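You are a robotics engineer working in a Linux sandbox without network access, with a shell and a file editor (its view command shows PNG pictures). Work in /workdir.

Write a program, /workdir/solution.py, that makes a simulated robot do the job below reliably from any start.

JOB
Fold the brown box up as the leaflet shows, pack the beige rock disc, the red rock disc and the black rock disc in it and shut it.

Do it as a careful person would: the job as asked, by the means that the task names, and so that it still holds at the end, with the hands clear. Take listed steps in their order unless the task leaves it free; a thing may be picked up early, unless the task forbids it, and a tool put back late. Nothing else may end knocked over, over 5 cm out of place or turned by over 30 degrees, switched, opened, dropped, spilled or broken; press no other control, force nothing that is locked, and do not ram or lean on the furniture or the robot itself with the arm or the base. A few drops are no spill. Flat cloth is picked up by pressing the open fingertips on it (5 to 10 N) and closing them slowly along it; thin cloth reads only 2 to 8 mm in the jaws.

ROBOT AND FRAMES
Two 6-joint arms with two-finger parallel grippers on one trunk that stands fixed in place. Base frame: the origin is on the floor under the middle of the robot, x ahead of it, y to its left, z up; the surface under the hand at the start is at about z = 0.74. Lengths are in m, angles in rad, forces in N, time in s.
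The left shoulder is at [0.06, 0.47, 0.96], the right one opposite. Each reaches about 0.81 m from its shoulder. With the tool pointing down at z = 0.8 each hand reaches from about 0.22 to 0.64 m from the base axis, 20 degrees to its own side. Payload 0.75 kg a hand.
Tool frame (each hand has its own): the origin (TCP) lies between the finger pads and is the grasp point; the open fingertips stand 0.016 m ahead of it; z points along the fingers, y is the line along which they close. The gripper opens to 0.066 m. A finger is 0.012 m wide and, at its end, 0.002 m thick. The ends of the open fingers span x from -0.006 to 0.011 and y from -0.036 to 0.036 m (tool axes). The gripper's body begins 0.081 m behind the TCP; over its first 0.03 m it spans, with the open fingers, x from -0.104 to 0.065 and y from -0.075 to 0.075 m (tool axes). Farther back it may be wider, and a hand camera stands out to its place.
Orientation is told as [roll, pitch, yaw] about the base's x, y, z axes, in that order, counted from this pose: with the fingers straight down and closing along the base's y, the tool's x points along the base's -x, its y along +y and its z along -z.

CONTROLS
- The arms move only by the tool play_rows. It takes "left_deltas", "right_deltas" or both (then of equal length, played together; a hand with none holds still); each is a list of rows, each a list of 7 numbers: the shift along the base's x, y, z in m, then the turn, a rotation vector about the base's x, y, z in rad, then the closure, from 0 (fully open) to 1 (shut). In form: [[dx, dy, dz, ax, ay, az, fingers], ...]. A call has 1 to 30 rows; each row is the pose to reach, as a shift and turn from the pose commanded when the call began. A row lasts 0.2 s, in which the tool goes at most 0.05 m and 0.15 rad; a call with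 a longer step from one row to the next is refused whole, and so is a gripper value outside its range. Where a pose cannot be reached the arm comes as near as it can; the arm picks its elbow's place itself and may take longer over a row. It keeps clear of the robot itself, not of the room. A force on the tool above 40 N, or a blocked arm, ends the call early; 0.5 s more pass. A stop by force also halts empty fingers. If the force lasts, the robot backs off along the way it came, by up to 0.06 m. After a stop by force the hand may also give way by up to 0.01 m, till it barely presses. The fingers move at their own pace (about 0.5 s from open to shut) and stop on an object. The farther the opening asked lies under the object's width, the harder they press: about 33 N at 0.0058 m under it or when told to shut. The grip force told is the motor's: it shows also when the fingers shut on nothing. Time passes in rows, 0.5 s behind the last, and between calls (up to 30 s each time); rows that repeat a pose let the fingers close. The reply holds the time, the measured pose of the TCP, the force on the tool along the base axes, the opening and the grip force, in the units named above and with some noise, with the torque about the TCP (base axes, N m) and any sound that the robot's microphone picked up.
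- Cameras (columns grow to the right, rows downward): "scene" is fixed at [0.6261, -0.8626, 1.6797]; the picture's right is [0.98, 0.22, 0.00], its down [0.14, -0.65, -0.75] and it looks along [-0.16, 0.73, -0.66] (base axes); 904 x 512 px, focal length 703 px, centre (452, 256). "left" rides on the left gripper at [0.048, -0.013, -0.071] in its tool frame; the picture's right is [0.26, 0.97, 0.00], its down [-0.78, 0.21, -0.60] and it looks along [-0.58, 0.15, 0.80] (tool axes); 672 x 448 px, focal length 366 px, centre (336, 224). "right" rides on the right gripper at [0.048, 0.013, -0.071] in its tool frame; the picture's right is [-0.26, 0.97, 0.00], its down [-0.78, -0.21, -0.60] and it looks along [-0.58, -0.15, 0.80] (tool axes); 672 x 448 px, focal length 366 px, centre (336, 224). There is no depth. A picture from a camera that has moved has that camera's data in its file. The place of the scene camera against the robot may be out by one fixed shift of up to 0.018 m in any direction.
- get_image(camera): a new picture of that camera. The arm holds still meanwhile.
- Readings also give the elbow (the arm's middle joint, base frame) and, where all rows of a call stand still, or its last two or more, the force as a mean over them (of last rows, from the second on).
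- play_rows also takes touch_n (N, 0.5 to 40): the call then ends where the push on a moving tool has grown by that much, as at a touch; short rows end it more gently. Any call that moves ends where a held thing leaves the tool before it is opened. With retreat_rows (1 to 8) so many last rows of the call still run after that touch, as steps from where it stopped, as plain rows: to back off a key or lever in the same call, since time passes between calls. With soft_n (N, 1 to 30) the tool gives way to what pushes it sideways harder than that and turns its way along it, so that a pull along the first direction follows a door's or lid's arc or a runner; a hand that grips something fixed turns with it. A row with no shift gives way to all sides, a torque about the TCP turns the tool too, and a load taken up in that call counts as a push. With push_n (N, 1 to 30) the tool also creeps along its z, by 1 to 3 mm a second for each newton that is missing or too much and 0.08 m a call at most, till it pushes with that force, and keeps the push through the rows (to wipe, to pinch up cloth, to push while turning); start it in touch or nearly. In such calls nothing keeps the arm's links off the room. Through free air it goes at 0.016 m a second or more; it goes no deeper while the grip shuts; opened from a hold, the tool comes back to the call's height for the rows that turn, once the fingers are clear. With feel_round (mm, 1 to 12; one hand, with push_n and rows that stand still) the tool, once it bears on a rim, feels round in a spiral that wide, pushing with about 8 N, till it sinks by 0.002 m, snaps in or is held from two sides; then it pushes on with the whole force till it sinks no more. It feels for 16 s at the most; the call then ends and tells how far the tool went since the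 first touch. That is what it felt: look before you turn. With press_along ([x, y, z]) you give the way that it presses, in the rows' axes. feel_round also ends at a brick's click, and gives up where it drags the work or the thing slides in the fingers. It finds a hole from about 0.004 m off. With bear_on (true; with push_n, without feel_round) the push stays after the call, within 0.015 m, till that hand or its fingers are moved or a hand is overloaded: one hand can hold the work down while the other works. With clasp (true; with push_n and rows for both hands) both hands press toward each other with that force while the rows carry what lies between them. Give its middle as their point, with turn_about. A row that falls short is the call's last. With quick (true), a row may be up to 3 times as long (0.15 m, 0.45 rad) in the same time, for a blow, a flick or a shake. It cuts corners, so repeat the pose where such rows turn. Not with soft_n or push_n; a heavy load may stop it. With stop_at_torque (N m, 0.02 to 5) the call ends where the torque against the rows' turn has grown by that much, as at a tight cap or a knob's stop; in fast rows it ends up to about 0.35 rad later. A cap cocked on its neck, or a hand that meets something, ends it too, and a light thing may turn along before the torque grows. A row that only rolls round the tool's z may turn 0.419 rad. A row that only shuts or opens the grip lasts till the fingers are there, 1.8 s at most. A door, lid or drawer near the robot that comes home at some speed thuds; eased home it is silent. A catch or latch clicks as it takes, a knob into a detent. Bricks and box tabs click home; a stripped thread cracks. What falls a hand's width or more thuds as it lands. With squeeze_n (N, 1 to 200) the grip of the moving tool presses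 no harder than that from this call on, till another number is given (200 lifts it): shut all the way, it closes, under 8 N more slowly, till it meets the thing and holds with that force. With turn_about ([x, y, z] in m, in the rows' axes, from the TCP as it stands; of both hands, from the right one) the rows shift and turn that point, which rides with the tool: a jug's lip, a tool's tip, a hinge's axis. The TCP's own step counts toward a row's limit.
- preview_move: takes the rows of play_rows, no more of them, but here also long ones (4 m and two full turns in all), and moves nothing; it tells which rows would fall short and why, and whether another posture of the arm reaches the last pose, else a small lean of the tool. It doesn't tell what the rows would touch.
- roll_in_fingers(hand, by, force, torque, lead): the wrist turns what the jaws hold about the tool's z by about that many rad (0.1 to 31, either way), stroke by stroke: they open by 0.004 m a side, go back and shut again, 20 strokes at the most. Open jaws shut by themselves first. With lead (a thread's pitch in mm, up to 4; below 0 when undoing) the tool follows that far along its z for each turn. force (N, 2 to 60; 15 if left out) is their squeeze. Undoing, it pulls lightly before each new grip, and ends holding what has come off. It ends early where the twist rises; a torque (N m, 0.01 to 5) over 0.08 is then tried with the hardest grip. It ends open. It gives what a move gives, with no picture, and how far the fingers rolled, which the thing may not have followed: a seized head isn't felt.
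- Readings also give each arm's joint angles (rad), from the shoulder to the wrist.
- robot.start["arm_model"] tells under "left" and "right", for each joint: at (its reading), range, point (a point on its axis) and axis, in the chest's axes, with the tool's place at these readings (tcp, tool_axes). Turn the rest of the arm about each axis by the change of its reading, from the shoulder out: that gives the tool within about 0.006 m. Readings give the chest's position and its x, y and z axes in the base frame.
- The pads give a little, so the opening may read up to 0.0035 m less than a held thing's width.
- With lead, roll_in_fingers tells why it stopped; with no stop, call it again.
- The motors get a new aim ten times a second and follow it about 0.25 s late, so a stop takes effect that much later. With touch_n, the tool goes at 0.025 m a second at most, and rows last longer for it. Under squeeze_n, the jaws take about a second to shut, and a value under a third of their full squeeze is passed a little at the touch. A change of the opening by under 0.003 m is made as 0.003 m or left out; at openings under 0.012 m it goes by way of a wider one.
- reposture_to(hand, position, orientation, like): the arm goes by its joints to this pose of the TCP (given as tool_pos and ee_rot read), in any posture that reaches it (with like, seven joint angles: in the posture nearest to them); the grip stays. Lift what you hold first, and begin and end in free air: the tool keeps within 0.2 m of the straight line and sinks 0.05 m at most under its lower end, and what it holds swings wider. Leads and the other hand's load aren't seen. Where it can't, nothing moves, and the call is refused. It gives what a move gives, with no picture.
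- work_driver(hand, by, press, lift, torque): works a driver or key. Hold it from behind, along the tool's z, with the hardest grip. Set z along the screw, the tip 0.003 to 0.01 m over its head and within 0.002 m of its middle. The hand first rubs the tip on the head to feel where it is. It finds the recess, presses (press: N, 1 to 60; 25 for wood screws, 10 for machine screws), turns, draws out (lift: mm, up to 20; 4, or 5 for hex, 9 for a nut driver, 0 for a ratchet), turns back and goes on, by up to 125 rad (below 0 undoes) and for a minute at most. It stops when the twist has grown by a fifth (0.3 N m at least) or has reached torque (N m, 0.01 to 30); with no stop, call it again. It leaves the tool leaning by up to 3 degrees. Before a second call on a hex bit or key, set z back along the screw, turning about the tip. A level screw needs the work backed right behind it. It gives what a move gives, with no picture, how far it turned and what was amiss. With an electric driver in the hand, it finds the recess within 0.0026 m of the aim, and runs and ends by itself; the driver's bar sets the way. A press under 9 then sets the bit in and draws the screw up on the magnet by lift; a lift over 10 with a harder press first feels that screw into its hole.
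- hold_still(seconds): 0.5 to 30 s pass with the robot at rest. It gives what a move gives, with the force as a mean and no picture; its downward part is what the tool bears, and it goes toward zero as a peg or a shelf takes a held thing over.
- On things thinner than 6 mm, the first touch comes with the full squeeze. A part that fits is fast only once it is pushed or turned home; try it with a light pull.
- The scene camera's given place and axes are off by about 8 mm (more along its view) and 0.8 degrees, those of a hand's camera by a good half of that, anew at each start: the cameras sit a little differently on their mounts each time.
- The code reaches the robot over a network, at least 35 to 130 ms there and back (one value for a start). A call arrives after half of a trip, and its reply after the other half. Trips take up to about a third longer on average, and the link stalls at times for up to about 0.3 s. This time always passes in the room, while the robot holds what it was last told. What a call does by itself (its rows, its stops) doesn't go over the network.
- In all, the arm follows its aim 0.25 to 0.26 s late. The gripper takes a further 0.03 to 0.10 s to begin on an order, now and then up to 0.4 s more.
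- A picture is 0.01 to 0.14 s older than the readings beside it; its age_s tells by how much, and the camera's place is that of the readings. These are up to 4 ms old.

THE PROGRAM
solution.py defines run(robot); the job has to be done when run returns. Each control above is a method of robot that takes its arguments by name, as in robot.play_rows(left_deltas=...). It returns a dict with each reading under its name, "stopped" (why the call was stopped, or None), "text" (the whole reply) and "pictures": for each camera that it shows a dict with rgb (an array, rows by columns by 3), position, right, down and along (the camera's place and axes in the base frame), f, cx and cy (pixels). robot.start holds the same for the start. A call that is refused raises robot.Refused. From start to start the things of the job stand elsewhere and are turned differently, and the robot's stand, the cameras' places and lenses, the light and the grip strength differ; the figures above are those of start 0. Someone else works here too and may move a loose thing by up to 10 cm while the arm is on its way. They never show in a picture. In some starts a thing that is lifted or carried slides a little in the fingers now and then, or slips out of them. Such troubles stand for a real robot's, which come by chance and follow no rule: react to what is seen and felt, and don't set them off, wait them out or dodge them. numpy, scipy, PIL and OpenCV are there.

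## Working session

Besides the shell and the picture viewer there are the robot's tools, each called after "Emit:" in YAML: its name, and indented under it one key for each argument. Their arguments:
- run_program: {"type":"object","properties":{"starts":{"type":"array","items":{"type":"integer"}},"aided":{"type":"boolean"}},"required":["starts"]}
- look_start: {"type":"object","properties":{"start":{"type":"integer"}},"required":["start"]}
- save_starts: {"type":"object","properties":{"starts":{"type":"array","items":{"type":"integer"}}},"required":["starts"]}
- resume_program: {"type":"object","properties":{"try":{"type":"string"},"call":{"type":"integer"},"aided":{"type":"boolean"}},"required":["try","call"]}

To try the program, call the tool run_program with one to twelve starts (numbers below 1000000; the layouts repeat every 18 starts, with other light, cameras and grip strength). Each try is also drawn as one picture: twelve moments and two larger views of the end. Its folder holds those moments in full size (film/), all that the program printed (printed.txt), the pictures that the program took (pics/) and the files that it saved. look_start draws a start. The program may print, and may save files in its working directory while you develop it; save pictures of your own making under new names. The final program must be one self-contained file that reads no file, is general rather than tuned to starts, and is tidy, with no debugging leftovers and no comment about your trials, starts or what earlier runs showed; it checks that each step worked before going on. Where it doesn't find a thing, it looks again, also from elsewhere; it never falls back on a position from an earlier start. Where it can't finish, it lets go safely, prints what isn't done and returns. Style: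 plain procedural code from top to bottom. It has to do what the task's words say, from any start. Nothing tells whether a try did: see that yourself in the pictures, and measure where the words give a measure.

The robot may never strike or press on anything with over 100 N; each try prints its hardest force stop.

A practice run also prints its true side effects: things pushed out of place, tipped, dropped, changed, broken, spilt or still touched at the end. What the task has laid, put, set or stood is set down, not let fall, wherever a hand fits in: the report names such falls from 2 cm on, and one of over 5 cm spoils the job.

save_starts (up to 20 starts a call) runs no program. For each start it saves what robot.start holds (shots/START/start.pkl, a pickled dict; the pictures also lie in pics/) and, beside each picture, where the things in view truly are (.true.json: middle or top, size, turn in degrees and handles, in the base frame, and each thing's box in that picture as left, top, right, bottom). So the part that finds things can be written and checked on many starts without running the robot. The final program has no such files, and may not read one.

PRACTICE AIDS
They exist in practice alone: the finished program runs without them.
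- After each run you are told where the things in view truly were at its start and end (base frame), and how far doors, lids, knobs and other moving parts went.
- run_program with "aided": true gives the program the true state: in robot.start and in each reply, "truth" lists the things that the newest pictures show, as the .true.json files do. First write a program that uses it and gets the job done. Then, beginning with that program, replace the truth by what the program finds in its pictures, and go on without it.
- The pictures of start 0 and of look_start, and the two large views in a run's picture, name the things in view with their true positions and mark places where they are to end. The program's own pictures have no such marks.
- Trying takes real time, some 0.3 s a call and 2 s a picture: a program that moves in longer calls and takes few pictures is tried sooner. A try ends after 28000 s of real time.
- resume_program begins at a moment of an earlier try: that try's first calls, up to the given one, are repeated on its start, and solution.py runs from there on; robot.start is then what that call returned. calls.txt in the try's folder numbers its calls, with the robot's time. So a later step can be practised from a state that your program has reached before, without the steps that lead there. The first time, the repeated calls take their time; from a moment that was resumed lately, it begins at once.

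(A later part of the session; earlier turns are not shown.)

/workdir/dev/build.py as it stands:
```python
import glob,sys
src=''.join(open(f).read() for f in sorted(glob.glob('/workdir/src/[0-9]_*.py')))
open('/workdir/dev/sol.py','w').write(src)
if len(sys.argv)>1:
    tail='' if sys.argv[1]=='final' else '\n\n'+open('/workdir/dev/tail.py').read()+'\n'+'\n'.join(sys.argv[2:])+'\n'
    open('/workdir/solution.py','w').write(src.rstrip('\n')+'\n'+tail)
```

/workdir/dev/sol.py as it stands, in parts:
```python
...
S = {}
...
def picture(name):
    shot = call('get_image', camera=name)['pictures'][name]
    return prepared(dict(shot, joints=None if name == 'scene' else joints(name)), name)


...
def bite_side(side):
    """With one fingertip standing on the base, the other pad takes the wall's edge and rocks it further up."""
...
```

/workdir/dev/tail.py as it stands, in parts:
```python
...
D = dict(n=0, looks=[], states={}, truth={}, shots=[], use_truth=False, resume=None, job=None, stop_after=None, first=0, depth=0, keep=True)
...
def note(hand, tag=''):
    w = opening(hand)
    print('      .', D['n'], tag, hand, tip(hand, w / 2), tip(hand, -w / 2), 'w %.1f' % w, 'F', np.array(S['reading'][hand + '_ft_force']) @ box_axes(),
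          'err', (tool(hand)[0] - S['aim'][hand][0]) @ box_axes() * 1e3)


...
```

```bash
cd /workdir && cat > dev/x1.py <<'EOF'
_drive=drive
def drive(paths,squeeze=None):
    _drive(paths,squeeze)
    who=traceback.extract_stack()[-2].name
    if D.get('verbose') and who in D['verbose']:
        for h in paths: note(h,'%s ff %.1f'%(who,S['reading'][h+'_finger_force']))
        if who in D.get('snap',()):
            for c in D.get('cams',('left',)): picture(c)
EOF
cat > dev/x1a.py <<'EOF'
D['resume']=('090_start22',55)
def job():
    D['verbose']=('press','bite_side'); D['snap']=D['verbose']
    bite_side('left')
D['job']=job
EOF
python3 dev/build.py dev "$(cat dev/x1.py dev/x1a.py)"; cat runs/090_start24/printed.txt | cut -c1-250 | sed -n 1,140p
```

```text
6 t=8 survey()
7 t=8 overlook('left', [0.442, 0.239, 0.74], 0.4)
calibrated {'left': array([ 0.6, -0.1,  0.2, -1.6, -2.8,  1. ]), 'right': array([-2. , -0. , -0.3,  4.8, -0.5, -0.6])} [390.1 221.  -46.6] [ 8.3  0.6 -0.4]
    42 look moved [ 0.1  0.1 -0. ] err [ 8.6  0.8 -0.3]  cpu 0.4
42 t=72 fold_sides()
    44 look moved [-0.   0.1 -0. ] err [ 8.5  0.9 -0.3]  cpu 0.7
45 t=72 hold('right', (100, -75), [(140, 30), (120, 30), (100, 35), (140, 20), (120, 20), (105, 45)], 44, 14)
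50 t=88 bite_side('left',)
    61 look moved [0.8 0.9 0. ] err [ 8.8  0.7 -0.4] left 22 cpu 0.7
61 t=107 bite_side('left',)
    70 look moved [-0.2 -0.1  0.1] err [ 8.6  0.6 -0.3] left 34 cpu 0.7
70 t=124 bite_side('left',)
    78 look moved [-0.1  0.   0. ] err [ 8.5  0.8 -0.4] left 50 cpu 0.7
78 t=140 bite_side('left',)
    86 look moved [ 0.4 -0.2 -0.1] err [ 8.5  0.6 -0.1] left 73 cpu 0.7
89 t=167 carry([0.39, 0.22, -30.002],)
      grip left 1.9 [-0.6 -0.9 -0.5]
    96 look moved [ 1.2 -0.6 -0.1] err [ 8.4  0.6 -0.4]  cpu 0.4
98 t=182 hold('right', (15, -125), [(115, 48)], 50, 12)
101 t=191 bite_side('right',)
    112 look moved [-1.1  0.4  0.4] err [ 8.4  0.4 -0.3] right 17 cpu 0.7
112 t=209 bite_side('right',)
      >> 118 play_rows stopped in row 18 (left hand): the held thing left the tool; the commanded pose is now the measured one []
    123 look moved [-12.4   4.    3.5] err [ 8.6  0.7 -0.4] right 28 cpu 0.6
123 t=229 bite_side('right',)
    135 look moved [-0.3 -0.   0. ] err [ 8.3  0.7 -0.4] right 44 cpu 0.6
135 t=249 bite_side('right',)
      >> 142 play_rows stopped in row 30 (left hand): the held thing left the tool; the commanded pose is now the measured one []
    147 look moved [-1.2  0.4  0.3] err [ 8.4  0.7 -0.4] right 74 cpu 0.7
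147 t=274 crease_side('left', 15)
    158 look moved [-0.1 -0.1  0.1] err [ 8.3  0.6 -0.4] left 91, left front ear -22, left back ear -23 cpu 1.2
158 t=305 crease_side('right', 15)
    167 look moved [-0.2  0.2 -0.1] err [ 8.1  0.7 -0.4] right 93, right front ear -32, right back ear -32 cpu 1.2
    169 look moved [-0. -0.  0.] err [ 8.1  0.7 -0.4]  cpu 0.5
169 t=329 fold_ears()
169 t=329 roll_ear('left', 'back')
      grip left 2.2 [-2.9  0.7 -0.8]
    182 look moved [0.3 0.1 0. ] err [ 8.3  0.8 -0.4] left back ear 84, left 87 cpu 1.1
182 t=362 tuck_ear('left', 'back', 168)
    187 look moved [ 0.8 -0.4 -0.2] err [ 8.1  0.8 -0.4] left back ear 92 cpu 0.6
187 t=375 roll_ear('right', 'back')
      grip left 2.2 [ 1.1  0.6 -1.9]
    199 look moved [ 0.2 -0.  -0.1] err [ 8.1  0.6 -0.3] right back ear 84, right 85 cpu 1.1
199 t=399 roll_ear('left', 'front')
      grip left 2.1 [ 1.  -0.6 -1.7]
    211 look moved [ 0.6 -0.1  0.1] err [ 8.9  0.7 -0.4] left front ear 83 cpu 1.1
211 t=427 tuck_ear('left', 'front', 164)
    219 look moved [ 1.7 -0.5 -0.7] err [ 8.2  0.4 -0.3] left front ear 89 cpu 0.6
219 t=442 roll_ear('right', 'front')
      grip left 2.2 [0.9 0.1 0.8]
    231 look moved [ 2.6  0.1 -1.1] err [ 8.4  0.7 -0.5] right front ear 83 cpu 1.1
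231 t=470 tuck_ear('right', 'front', 164)
    236 look moved [-3.  2.  1.] err [ 8.3  0.5 -0.4] right front ear 90 cpu 0.7
    239 look moved [-0. -0. -0.] err [ 8.3  0.5 -0.4]  cpu 0.4
239 t=485 fold_front()
239 t=485 raise_front()
240 t=485 carry([0.365, 0.06, -36.003],)
      grip left 1.9 [-0.4  0.  -1.9]
    246 look moved [-0.7  1.6  0.3] err [ 7.9  1.  -0.5]  cpu 0.4
Trouble while folding the front wall: it found no way there; nothing moved
248 t=501 withdraw()
257 t=518 overlook('left', [0.364, 0.062, 0.74], np.float64(0.2556783119835635))
    260 look moved [-1.1 -1.5 -0.4] err [ 7.2  1.1 -0.4] left 84, top -0(-16), inner 0(+8) cpu 6.8 [0.96, 0.96, 0.96, 0.81]
260 t=521 fold_front()
260 t=521 raise_front()
261 t=521 carry([0.363, 0.06, -36.126],)
      grip left 1.9 [-0.1 -1.  -0.1]
    267 look moved [-0.6  0.1  0. ] err [ 7.4  0.3 -0.4] top -0(-16), inner 0(+12) cpu 1.0
    276 look moved [3.3 4.2 0.9] err [9.5 0.4 0.3] inner 1(+23), top 1(-17), front 2, left 90 cpu 0.9
276 t=554 hold('left', (-10, 24), [(-80, 25)], 34, 14)
    286 look moved [-1.7  0.9 -0.6] err [ 7.   0.9 -0.7] top 0(+5), front 29 cpu 1.6
286 t=582 roll_front()
291 t=606 click_front()
      >> 294 play_rows None ['heard: click, click']
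    299 look moved [-0.2 -1.3 -0.2] err [ 6.8  1.  -0.3] top 83, inner 96, front 89, right 92, left 91 cpu 0.4
    307 look moved [ 0.1 -0.1  0. ] err [ 6.9  0.9 -0.3] top 93(-9), inner 86(+10) cpu 0.4
307 t=634 fold_back()
308 t=634 take_front()
      grip right 8.5 [-0.3  0.4  0.3]
314 t=642 raise_lid()
      grip left 1.9 [ 0.6 -1.  -1.9]
    334 look moved [ 1.2 -0.3 -0. ] err [ 6.9  0.3 -0.5] inner 87(+9), top 94(-10), right back ear 87, left wing 69, back 44, lid 24 cpu 1.2
334 t=693 tuck_wing('left', 168)
    342 look moved [ 2.3 -0.3 -1.7] err [ 6.6  0.6 -0.5] top 94(-10), left wing 91, lid 27, back 40, inner 87(+8) cpu 0.6
    345 look moved [-0.  -0.1  0. ] err [ 6.5  0.7 -0.5] top 92(-9), inner 87(+8) cpu 0.4
    347 look moved [ 0.1 -0.   0. ] err [ 6.6  0.7 -0.4] top 92(-9), inner 87(+8) cpu 0.4
347 t=713 fold_lid()
349 t=718 carry([0.355, 0.1, -22.002],)
      grip left 1.9 [-0.3 -0.1 -0.2]
    356 look moved [-1.1  0.2 -0.2] err [ 7.   0.2 -0.3] top 92(-108), inner 87(+8) cpu 0.9
358 t=737 hold('right', (30, 4), [(112, 31)], 64, 20)
363 t=746 take_wing('right',)
      grip left 1.9 [0.1 0.1 1.4]
    372 look moved [-0.9 -0.8  0.3] err [ 7.   0.5 -0.2] inner 86(+25), top 93(-109), back 38, right wing 60 cpu 1.7
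372 t=767 tuck_wing('right', 168)
    380 look moved [-0.5 -0.5  0.2] err [ 7.   0.3 -0.1] inner 86(+26), front 89(+9), top 93(-109), right wing 91, lid 26 cpu 0.7
380 t=784 roll_flap(130,)
      grip left 1.9 [-0.3  0.5 -2.3]
    389 look moved [ 0.2 -0.1  0.1] err [ 7.2  0.4 -0.1] inner 86(+26), front 89(+9), top 93(-109), right 90, flap 62, right back ear 85, back 19, lid 24 cpu 1.2
    393 look moved [-0.1 -0.3  0. ] err [ 7.1  0.3 -0.2] top 93(-109), inner 86(-90), front 89(+8) cpu 1.0
393 t=810 pack()
      spot beige scene None
394 t=810 overlook('right', [0.353, 0.098, 0.74], 0.3)
      spot beige right (array([564.2,  23.3, 744. ]), array([224.2,   8. ,   4. ]), array([6.2, 0.3]))
396 t=814 pack_disc('beige', [0.564, 0.023, 0.744])
      spot beige right None
      spot beige scene (array([563.9,  22.2, 744. ]), array([224.4,   6.8,   4. ]), array([ 5.9, -0.8]))
400 t=822 pack_disc('beige', [0.564, 0.022, 0.744])
      spot beige right (array([567.1,  22.8, 744. ]), array([227.1,   8.5,   4. ]), array([ 9.1, -0.2]))
      grip right 40.2 [2.6 1.7 2.9]
    408 look moved [ 0.   0.1 -0. ] err [ 7.2  0.4 -0.3] top 93(-109), front 89(+8) cpu 0.4
      spot red scene None
412 t=839 overlook('right', [0.353, 0.099, 0.74], 0.3)
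      spot red right None
414 t=843 overlook('right', [0.5, -0.1, 0.74], 0.3)
      spot red right (array([594. , -50.6, 744. ]), array([279.2, -49.7,   4. ]), array([7. , 1.4]))
416 t=845 pack_disc('red', [0.594, -0.051, 0.744])
      spot red right (array([594.4, -51.2, 744. ]), array([279.8, -50.2,   4. ]), array([7.4, 0.8]))
      grip right 40.6 [-0.  1. -1.]
    424 look moved [-3.5  0.1 -1. ] err [ 7.1  0.4 -0.3] top 93(-109), inner 86(-90), front 89(+8) cpu 0.4
      spot black scene (array([ 619.8, -127.3,  744. ]), array([ 336.7, -104.3,    4. ]), array([ 3.8, -1.3]))
428 t=861 pack_disc('black', [0.62, -0.127, 0.744])
      spot black right (array([ 623., -127.,  744.]), array([ 339.5, -102.8,    4. ]), array([ 7., -1.]))
      grip right 40.5 [3.2 0.3 1. ]
    436 look moved [ 0.3 -0.2  0.1] err [ 7.2  0.4 -0.1] top 93(-109), inner 86(-89), front 89(+7) cpu 0.4
      spot beige scene (array([310., 134., 744.]), array([-50.2,  17.7,   4. ]), array([4., 3.]))
      spot red scene None
      spot black scene (array([355.7, 108.3, 744. ]), array([ 1.9, 11.5,  4. ]), array([9.7, 0.3]))
    442 look moved [ 0.3  0.1 -0. ] err [ 7.3  0.3 -0.3] top 93(-108), inner 86(-89), front 89(+7) cpu 0.4
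442 t=879 shut()
      >> 457 play_rows stopped in row 6 (left hand): the force on the tool passed its limit at 40 N (the readings are from after the stop); the commanded pose is now the measured one []
Trouble while shutting the box: stopped in row 6 (left hand): the force on the tool passed its limit at 40 N (the readings are from after the stop); the commanded pose is now the measured one
457 t=913 withdraw()
468 t=931 overlook('left', [0.37, 0.147, 0.74], np.float64(0.31996682662700193))
    471 look moved [ 9.5 -5.1  2.5] err [ 7.1 -0.3 -0.7] lid 45, left back ear 89, back 49, top 95(-110), inner 84(+22), front 89(+7) cpu 11.5 [0.9, 0.94, 0.94, 0.93, 0.72]
471 t=934 shut()
      >> 487 play_rows stopped in row 6 (left hand): the force on the tool passed its limit at 40 N (the readings are from after the stop); the commanded pose is now the measured one []
Trouble while shutting the box: stopped in row 6 (left hand): the force on the tool passed its limit at 40 N (the readings are from after the stop); the commanded pose is now the measured one
487 t=979 withdraw()
498 t=998 overlook('left', [0.386, 0.166, 0.74], np.float64(0.34874182801936965))
```

Emit:
resume_program:
  try: "090_start22"
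  call: 55
  aided: true

```text
start 22: the program ran to its end; ended at 112 s after 13 calls; force stops 0; side effects: disc box front is still touched; disc box right front ear is still touched; picture: runs/091_start22/film.png
truly, at the start (base frame, m): brown box middle [0.318, 0.087, 0.741], turned -33.0 degrees; rock disc middle [0.495, -0.156, 0.753], turned -60.0 degrees; brown box inside top [0.319, 0.089, 0.743], turned -33.0 degrees; rock disc middle [0.552, -0.099, 0.753], turned -45.0 degrees; rock disc middle [0.608, -0.042, 0.753], turned -30.0 degrees; brown box right front ear middle [0.369, -0.049, 0.741], turned to -0.0 degrees (shut 90.0, open 0.0); brown box inner wall middle [0.245, -0.023, 0.741], turned to 0.0 degrees (shut 90.0, open 0.0); brown box wall top middle [0.258, -0.003, 0.741], turned to -0.0 degrees (shut 90.0, open 0.0); brown box back wall middle [0.364, 0.157, 0.741], turned to -0.0 degrees (shut 90.0, open 0.0); brown box front wall middle [0.272, 0.018, 0.741], turned to -0.0 degrees (shut 90.0, open 0.0); brown box left side middle [0.219, 0.153, 0.741], turned to 0.0 degrees (shut 90.0, open 0.0); brown box left back ear middle [0.265, 0.221, 0.741], turned to 0.0 degrees (shut 90.0, open 0.0); brown box right side middle [0.417, 0.022, 0.741], turned to 0.0 degrees (shut 90.0, open 0.0); brown box lid middle [0.407, 0.222, 0.741], turned to -0.0 degrees (shut 90.0, open 0.0); brown box right back ear middle [0.462, 0.091, 0.741], turned to 0.0 degrees (shut 90.0, open 0.0); brown box left front ear middle [0.172, 0.081, 0.741], turned to -0.0 degrees (shut 90.0, open 0.0)
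truly, at the end (base frame, m): brown box middle [0.35, 0.086, 0.742], turned -34.0 degrees; rock disc middle [0.495, -0.156, 0.753], turned -60.0 degrees; brown box inside top [0.351, 0.088, 0.743], turned -34.0 degrees; rock disc middle [0.552, -0.099, 0.753], turned -45.0 degrees; rock disc middle [0.608, -0.042, 0.753], turned -30.0 degrees; brown box right front ear middle [0.401, -0.05, 0.742], turned to 0.0 degrees (shut 90.0, open 0.0); brown box right side middle [0.448, 0.021, 0.741], turned to -0.0 degrees (shut 90.0, open 0.0); brown box left side middle [0.251, 0.152, 0.742], turned to 0.0 degrees (shut 90.0, open 0.0); brown box front wall middle [0.303, 0.017, 0.741], turned to -0.0 degrees (shut 90.0, open 0.0); brown box wall top middle [0.29, -0.004, 0.741], turned to 0.2 degrees (shut 90.0, open 0.0); brown box left back ear middle [0.297, 0.22, 0.742], turned to 0.1 degrees (shut 90.0, open 0.0); brown box inner wall middle [0.276, -0.024, 0.742], turned to 0.0 degrees (shut 90.0, open 0.0); brown box left front ear middle [0.204, 0.081, 0.742], turned to 0.0 degrees (shut 90.0, open 0.0); brown box back wall middle [0.396, 0.156, 0.742], turned to -0.0 degrees (shut 90.0, open 0.0); brown box right back ear middle [0.494, 0.09, 0.742], turned to 0.0 degrees (shut 90.0, open 0.0); disc tray middle [0.552, -0.099, 0.744], turned -45.0 degrees
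truly, parts that move: brown box right front ear turns from 90 (shut) to 0 (open) degrees: -0 at the start, -0 to -0 on the way, 0 at the end; brown box inner wall turns from 90 (shut) to 0 (open) degrees: 0 at the start, 0 to 0 on the way, 0 at the end; brown box wall top turns from 90 (shut) to 0 (open) degrees: -0 at the start, -0 to 0.2 on the way, 0.2 at the end; brown box back wall turns from 90 (shut) to 0 (open) degrees: -0 at the start, -0 to -0 on the way, -0 at the end; brown box front wall turns from 90 (shut) to 0 (open) degrees: -0 at the start, -0 to -0 on the way, -0 at the end; brown box left side turns from 90 (shut) to 0 (open) degrees: 0 at the start, 0 to 0 on the way, 0 at the end; brown box left back ear turns from 90 (shut) to 0 (open) degrees: 0 at the start, 0 to 0.1 on the way, 0.1 at the end; brown box right side turns from 90 (shut) to 0 (open) degrees: 0 at the start, 0 to 0 on the way, -0 at the end
55 t=93 bite_side('left',)
      . 58 press ff 0.1 left [-146.8    1.3    0.6] [-82.    1.8   3.7] w 64.8 F [ 4.9 -1.1 25.8] err [-2.6  1.6  1.1]
      . 60 bite_side ff 8.3 left [-139.6    2.     0.7] [-84.6   2.1   3.3] w 55.1 F [ 1.5  0.8 25.5] err [-2.7  2.   0.8]
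      . 62 bite_side ff 0.0 left [-122.5    1.3   32.3] [-84.3   1.8   3.8] w 47.7 F [-8.3  2.8 20.1] err [-3.2  1.4 -1.6]
      . 64 bite_side ff 0.2 left [-143.7    0.7   22.9] [-81.3   0.6   4.4] w 65.1 F [ 6.  -1.9 -1. ] err [-1.6  0.6  1.1]
    68 look moved [0.  0.3 0. ] err [2.4 0.1 0.1]  cpu 0.6
END calls 68 t 111.5
```

```bash
cd /workdir && cat dev/sheet.py; ls runs/091_start22/pics; python3 - <<'EOF'
import cv2,glob,numpy as np
fs=sorted(glob.glob('runs/091_start22/pics/*left.png'))[:4]
ims=[cv2.imread(f) for f in fs]
cv2.imwrite('v.png',np.vstack([np.hstack(ims[:2]),np.hstack(ims[2:4])]))
print(fs)
EOF
```

```text
import sys,glob,cv2,numpy as np
run=glob.glob('/workdir/runs/%s*'%sys.argv[1])[0]; cam=sys.argv[2]; cols=int(sys.argv[3]); box=eval(sys.argv[4]); k=float(sys.argv[5]); sel=eval(sys.argv[6]) if len(sys.argv)>6 else slice(None)
T=[]
for f in sorted(glob.glob(run+'/pics/*_%s.png'%cam))[sel]:
    im=cv2.imread(f)[box[1]:box[3],box[0]:box[2]]; im=cv2.resize(im,None,fx=k,fy=k,interpolation=cv2.INTER_CUBIC); cv2.putText(im,f.split('/')[-1][:3],(3,15),0,0.5,(0,255,255)); T.append(im)
T+=[T[0]*0]*(-len(T)%cols)
cv2.imwrite('/workdir/v.png',np.vstack([np.hstack(T[i:i+cols]) for i in range(0,len(T),cols)]))
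075_left.json
075_left.png
078_left.json
078_left.png
080_left.json
080_left.png
083_left.json
083_left.png
085_scene.json
085_scene.png
086_left.json
086_left.png
['runs/091_start22/pics/075_left.png', 'runs/091_start22/pics/078_left.png', 'runs/091_start22/pics/080_left.png', 'runs/091_start22/pics/083_left.png']
```

View /workdir/v.png

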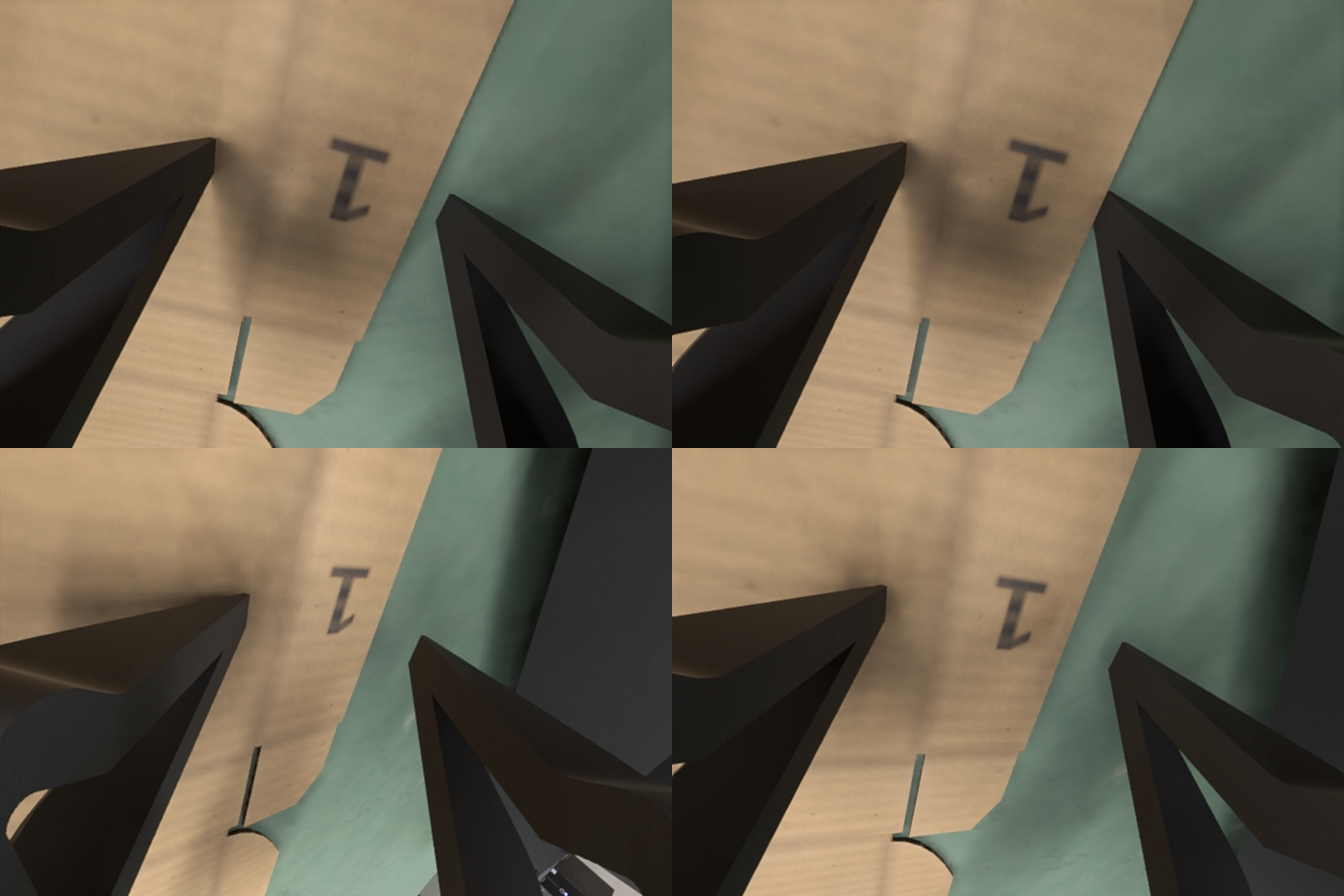

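```bash
cd /workdir; cat src/0_head.py src/1_arm.py src/2_box.py
```

```text
"""Folds the brown mailer box, packs the three rock discs into it and shuts it.

Places on the box are told in its own frame, in mm and degrees: the origin lies on the table under the middle of
the base, X runs to the right side wall and Y toward the lid. A hinge reads 0 when flat and 90 when folded.
Card springs back by about two fifths, so every hinge is bent well past the angle at which it has to stay.
Poses in the base frame are pairs of a position (m) and a rotation matrix.
"""
import re

import cv2
import numpy as np
from scipy.optimize import least_squares
from scipy.spatial.transform import Rotation

HANDS = ('left', 'right')
OTHER = {'left': 'right', 'right': 'left'}
SIDE = {'left': 1, 'right': -1}
UP = np.array([0., 0., 1.])
TABLE = 0.74
S = {}


class Trouble(Exception):
    """A step did not go as planned."""


# ---------------------------------------------------------------- small geometry

def sin(degrees):
    return np.sin(np.radians(degrees))


def cos(degrees):
    return np.cos(np.radians(degrees))


def unit(v):
    return np.asarray(v, float) / np.linalg.norm(v)


def turn(axis, angle):
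    """Rotation by angle (rad) about a unit axis."""
    K = np.array([[0, -axis[2], axis[1]], [axis[2], 0, -axis[0]], [-axis[1], axis[0], 0]])
    return np.eye(3) + np.sin(angle) * K + (1 - np.cos(angle)) * K @ K


def from_rotvec(w):
    return Rotation.from_rotvec(w).as_matrix()


def to_rotvec(R):
    return Rotation.from_matrix(R).as_rotvec()


def axes(z, y):
    """Tool axes with the fingers along z that close along y."""
    z = unit(z)
    y = unit(np.asarray(y, float) - z * np.dot(y, z))
    return np.c_[np.cross(y, z), y, z]


def heading(azimuth):
    return np.array([cos(azimuth), sin(azimuth), 0])


def lean(azimuth, tilt):
    """Direction of fingers that point down, with their tips swung out toward the azimuth."""
    return heading(azimuth) * sin(tilt) - UP * cos(tilt)


def blend(keys, steps):
    """Straight runs through the key rows, in which no column changes by more than its step."""
    keys = np.array(keys, float)
    rows = [keys[0]]
    for a, b in zip(keys[:-1], keys[1:]):
        n = max(1, int(np.ceil((abs(b - a) / steps).max() - 1e-9)))
        rows += [a + (b - a) * k / n for k in range(1, n + 1)]
    return rows


def between(a, b, step, swing=0.09, least=1):
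    """Poses on the straight way from a (left out) to b."""
    d, w = b[0] - a[0], to_rotvec(b[1] @ a[1].T)
    n = int(max(least, np.ceil(np.linalg.norm(d) / step), np.ceil(np.linalg.norm(w) / swing)))
    return [(a[0] + d * k / n, from_rotvec(w * k / n) @ a[1]) for k in range(1, n + 1)]


def shifted(pose, by):
    return pose[0] + by, pose[1]


# ---------------------------------------------------------------- the arms

DOWN = np.diag([-1., 1., -1.])
TOOL_AT_ZERO = np.array([[0, 0, 1.], [0, 1, 0], [-1, 0, 0]])
JOINT_ZERO = np.array([0, 0, np.pi / 2, 0, 0, 0])
JOINT_RANGE = np.array([[-3.05, 3.05], [-1.815, 1.2217], [0.035, 3.106], [-3.05, 3.05], [-1.8326, 2.199], [-3.05, 3.05]])
JOINT_POINTS = np.array([[0.06, 0.47, 0.912], [0.06, 0.47, 0.96], [0.1196, 0.47, 1.26], [0.3196, 0.47, 1.26],
                         [0.4195, 0.47, 1.26], [0.5242, 0.47, 1.26], [0.6193, 0.47, 1.26]])
FRICTION = np.array([2, 13.5, 5.5, 2.5, 2.5, 2]) * 1e-3     # rad by which each joint trails its command
GIVE = np.array([0, 3, 1.8, 12, 6, 70]) * 1e-3              # rad of sag for each N m of the arm's weight
STIFFNESS = np.array([57, 265, 227, 50, 55, 25.])           # N m / rad
TIP = np.array([0.003, 0, 0.016])
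OPEN = 66.
PARK = {'left': (np.array([0.33, 0.38, 1.05]), DOWN), 'right': (np.array([0.33, -0.38, 1.05]), DOWN)}

# The hand as corner points and as balls (x, y, distance behind the fingertips[, radius]).
HULL = np.array([(a * (0.008 + 0.022 * k), b * (0.021 + 0.029 * k), 0.095 * k)
                 for k in np.linspace(0, 1, 9) for a in (1, -1) for b in (1, -1)]
                + [(x, y, d) for d in (0.092, 0.116) for x in (0.018, -0.018) for y in np.linspace(-0.072, 0.072, 5)]
                + [(-0.103, y, d) for y in (-0.024, 0.024) for d in (0.124, 0.15)]
                + [(0.054, y, d) for y in (-0.02, 0.02) for d in (0.094, 0.12)])
BALLS = np.array([(0, b * y, d, r) for b in (1, -1) for y, d, r in ((0.033, 0.003, 0.004), (0.036, 0.03, 0.013))]
                 + [(x, y, 0.062, 0.015) for y in (0.04, -0.04) for x in (-0.013, 0.013)]
                 + [(x, y, 0.11, 0.018) for x in (-0.012, 0.012) for y in (-0.06, -0.02, 0.02, 0.06)]
                 + [(-0.085, 0, 0.135, 0.036), (-0.05, 0, 0.15, 0.025), (0.05, 0, 0.1, 0.022), (0, 0, 0.15, 0.036),
                    (0, 0, 0.18, 0.04), (0, 0, 0.216, 0.045)])


def forward(hand, q):
    """TCP position and axes, and a point on and the direction of each joint's axis."""
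    s = SIDE[hand]
    home = JOINT_POINTS * [1, s, 1]
    R, t, points, directions = np.eye(3), np.zeros(3), [], []
    for point, axis, angle in zip(home, ([0, 0, -s], [0, 1, 0], [0, 1, 0], [-s, 0, 0], [0, 1, 0], [-s, 0, 0]),
                                  q - JOINT_ZERO):
        points.append(R @ point + t)
        directions.append(R @ axis)
        Q = turn(directions[-1], angle)
        R, t = Q @ R, Q @ (t - points[-1]) + points[-1]
    return R @ home[6] + t, R @ TOOL_AT_ZERO, np.array(points), np.array(directions)


def inverse(hand, pose):
    """Joint angles for a TCP pose, and the least reserve to a limit (below 0: out of reach)."""
    s = SIDE[hand]
    upper, fore, offset = 0.30586, 0.2999, np.arctan2(0.0596, 0.3)
    wrist = pose[0] - 0.1998 * pose[1][:, 2] - JOINT_POINTS[1] * [1, s, 1]
    azimuth, span = np.arctan2(wrist[1], wrist[0]), np.linalg.norm(wrist)
    d = np.clip(span, 0.05, upper + fore - 1e-4)
    shoulder = (np.pi / 2 - np.arctan2(wrist[2], np.hypot(*wrist[:2])) - offset
                - np.arccos((upper ** 2 + d ** 2 - fore ** 2) / (2 * upper * d)))
    elbow = np.pi + offset - np.arccos((upper ** 2 + fore ** 2 - d ** 2) / (2 * upper * fore))
    M = (turn(UP, azimuth) @ turn([0, 1, 0], shoulder + elbow - np.pi / 2)).T @ pose[1] @ TOOL_AT_ZERO.T
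    q = np.array([-s * azimuth, shoulder, elbow, -s * np.arctan2(M[1, 0], -M[2, 0]),
                  np.arccos(np.clip(M[0, 0], -1, 1)), -s * np.arctan2(M[0, 1], M[0, 2])])
    return q, min((q - JOINT_RANGE[:, 0]).min(), (JOINT_RANGE[:, 1] - q).min(), (upper + fore - span) * 10)


def sag(hand, q):
    """How far the arm's weight bends each joint."""
    _, R, P, A = forward(hand, q)
    masses = ((1, 0.79, 0.3 * P[1] + 0.7 * P[2]), (2, 0.32, 0.45 * P[2] + 0.55 * P[3]), (3, 0.41, (P[3] + P[4]) / 2),
              (4, 0.115, P[4] + 0.047 * R[:, 2]), (5, 0.6, P[4] + 0.11 * R[:, 2] - 0.01 * R[:, 0]))
    torque = np.zeros(6)
    for j, mass, centre in masses:
        torque[:j + 1] += (np.cross(centre - P[:j + 1], -9.81 * mass * UP) * A[:j + 1]).sum(1)
    return torque * GIVE


def joints(hand):
    return np.array(S['reading'][hand + '_joint angles'])[[0, 1, 3, 4, 5, 6]]


def tool(hand):
    """Where the hand truly is."""
    return forward(hand, joints(hand) + S['calibration'][hand][:6])[:2]


def opening(hand):
    return S['reading'][hand + '_grip_width'] * 1e3


def on_hand(pose, points):
    return pose[0] + np.c_[points[:, :2], TIP[2] - points[:, 2]] @ pose[1].T


def arm_balls(hand, pose):
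    P = forward(hand, inverse(hand, pose)[0])[2]
    forearm = P[4] + (P[2] - P[4]) * np.array([[0.25], [0.5], [0.75], [1]])
    return np.vstack([on_hand(pose, BALLS), forearm]), np.r_[BALLS[:, 3], [0.04] * 4]


def gap(hand, pose, other_pose):
    """Free space between the two arms."""
    (a, ra), (b, rb) = arm_balls(hand, pose), arm_balls(OTHER[hand], other_pose)
    return (np.linalg.norm(a[:, None] - b, axis=2) - ra[:, None] - rb).min()


def reserves(hand, pose):
    """Distance of a pose from the joint limits, the stretched wrist and the robot's own deck; 1 is plenty."""
    q, limit = inverse(hand, pose)
    P = on_hand(pose, HULL)
    off_deck = np.maximum(np.maximum(0.780 - P[:, 2], P[:, 2] - 0.837), 0)
    return limit / 0.06, (q[4] - 0.12) / 0.15, (2.7 - abs(q[3])) / 0.3, (P[:, 0] + 5 * off_deck - 0.1786).min() / 0.012


def room(hand, pose):
    return min(*reserves(hand, pose), 0.3 + gap(hand, pose, S['aim'][OTHER[hand]]) / 0.025)


# ---------------------------------------------------------------- the box

CARD = 2.6
HALF = CARD / 2
RIM = 45.8


def make_panels():
    """For each panel of the flat blank: its parent, a point on its hinge, the hinge's axis and its outline."""
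    def mirrored(half):
        return half + [(-x, y) for x, y in half[::-1]]

    panels = {
        'base': (None, (0, 0), (1, 0), mirrored([(96.5, -61.5), (96.5, 61.5)])),
        'front': ('base', (0, -61.5), (-1, 0), mirrored([(97.8, -104.7), (97.8, -64), (96.5, -61.5)])),
        'top': ('front', (0, -104.7), (-1, 0), mirrored([(94.5, -111.4), (94.5, -104.7)])),
        'inner': ('top', (0, -111.4), (-1, 0),
                  mirrored([(36.5, -153), (37.5, -155.6), (69, -155.6), (70, -152.9), (92.3, -152.9), (94.5, -111.4)])),
        'back': ('base', (0, 61.5), (1, 0), mirrored([(96.5, 61.5), (96.5, 104.7)])),
        'lid': ('back', (0, 104.7), (1, 0), mirrored([(92.6, 104.7), (92.6, 218.1)])),
        'flap': ('lid', (0, 218), (1, 0), mirrored([(86.8, 218.1), (75.6, 252.5)]))}
    for side, s in (('right', 1), ('left', -1)):
        for name, parent, point, axis, outline in (
                (side, 'base', (s * 96.5, 0), (0, -s), [(96.5, -58.3), (139.8, -58.3), (139.8, 58.3), (96.5, 58.3)]),
                (side + ' front ear', side, (0, -58.3), (-1, 0),
                 [(99.6, -114), (128, -114), (138, -94.5), (138, -58.3), (99.6, -58.3)]),
                (side + ' back ear', side, (0, 58.3), (1, 0),
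                 [(99.4, 58.3), (138, 58.3), (138, 89), (127.7, 108.7), (99.4, 108.7)]),
                (side + ' wing', 'lid', (s * 92, 0), (0, -s),
                 [(92.6, 110.9), (99, 112.2), (106, 117), (113, 124.5), (120, 135), (126.9, 148.8), (126.9, 197.7),
                  (92.6, 211.4)])):
            panels[name] = (parent, point, axis, [(s * x, y) for x, y in outline][::s])
    return {name: (parent, np.r_[point, 0.], np.r_[axis, 0.], np.array(outline, float))
            for name, (parent, point, axis, outline) in panels.items()}


PANELS = make_panels()
NAMES = list(PANELS)
HINGES = NAMES[1:]
SLOTS = [np.array([(s * x, y) for x, y in ((35, -57.2), (35, -52.8), (71.5, -52.8), (71.5, -57.2))][::s]) for s in (1, -1)]


def folded(folds):
    """Each panel's rotation and shift from the flat blank to the box frame."""
    frames = {'base': (np.eye(3), UP * HALF)}
    for name, (parent, point, axis, _) in PANELS.items():
        if parent:
            (R, t), Q = frames[parent], turn(axis, np.radians(folds.get(name, 0)))
            frames[name] = (R @ Q, t + R @ (point - Q @ point))
    return frames


def box_axes(place=None):
    return turn(UP, (S['place'] if place is None else place)[2])


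def from_box(points, place=None):
    place = S['place'] if place is None else place
    return np.asarray(points, float) @ box_axes(place).T * 1e-3 + [place[0], place[1], TABLE]


def to_box(points):
    return (points - from_box([0, 0, 0])) @ box_axes() * 1e3


def at(point, R, finger=0.):
    """Hand pose with a fingertip, so far along the tool's y, on a point of the box frame; R in the box's axes."""
    R = box_axes() @ R
    return from_box(point) - R @ (TIP + [0, finger * 1e-3, 0]), R


def on_panel(name, folds, point, z, y):
    """Like at(), with the point and the tool's axes told on the flat blank and carried along with a panel."""
    R, t = folded(folds)[name]
    return at(R @ point + t, axes(R @ z, R @ y))


def tip(hand, finger=0.):
    p, R = tool(hand)
    return to_box(p + R @ (TIP + [0, finger * 1e-3, 0]))
```

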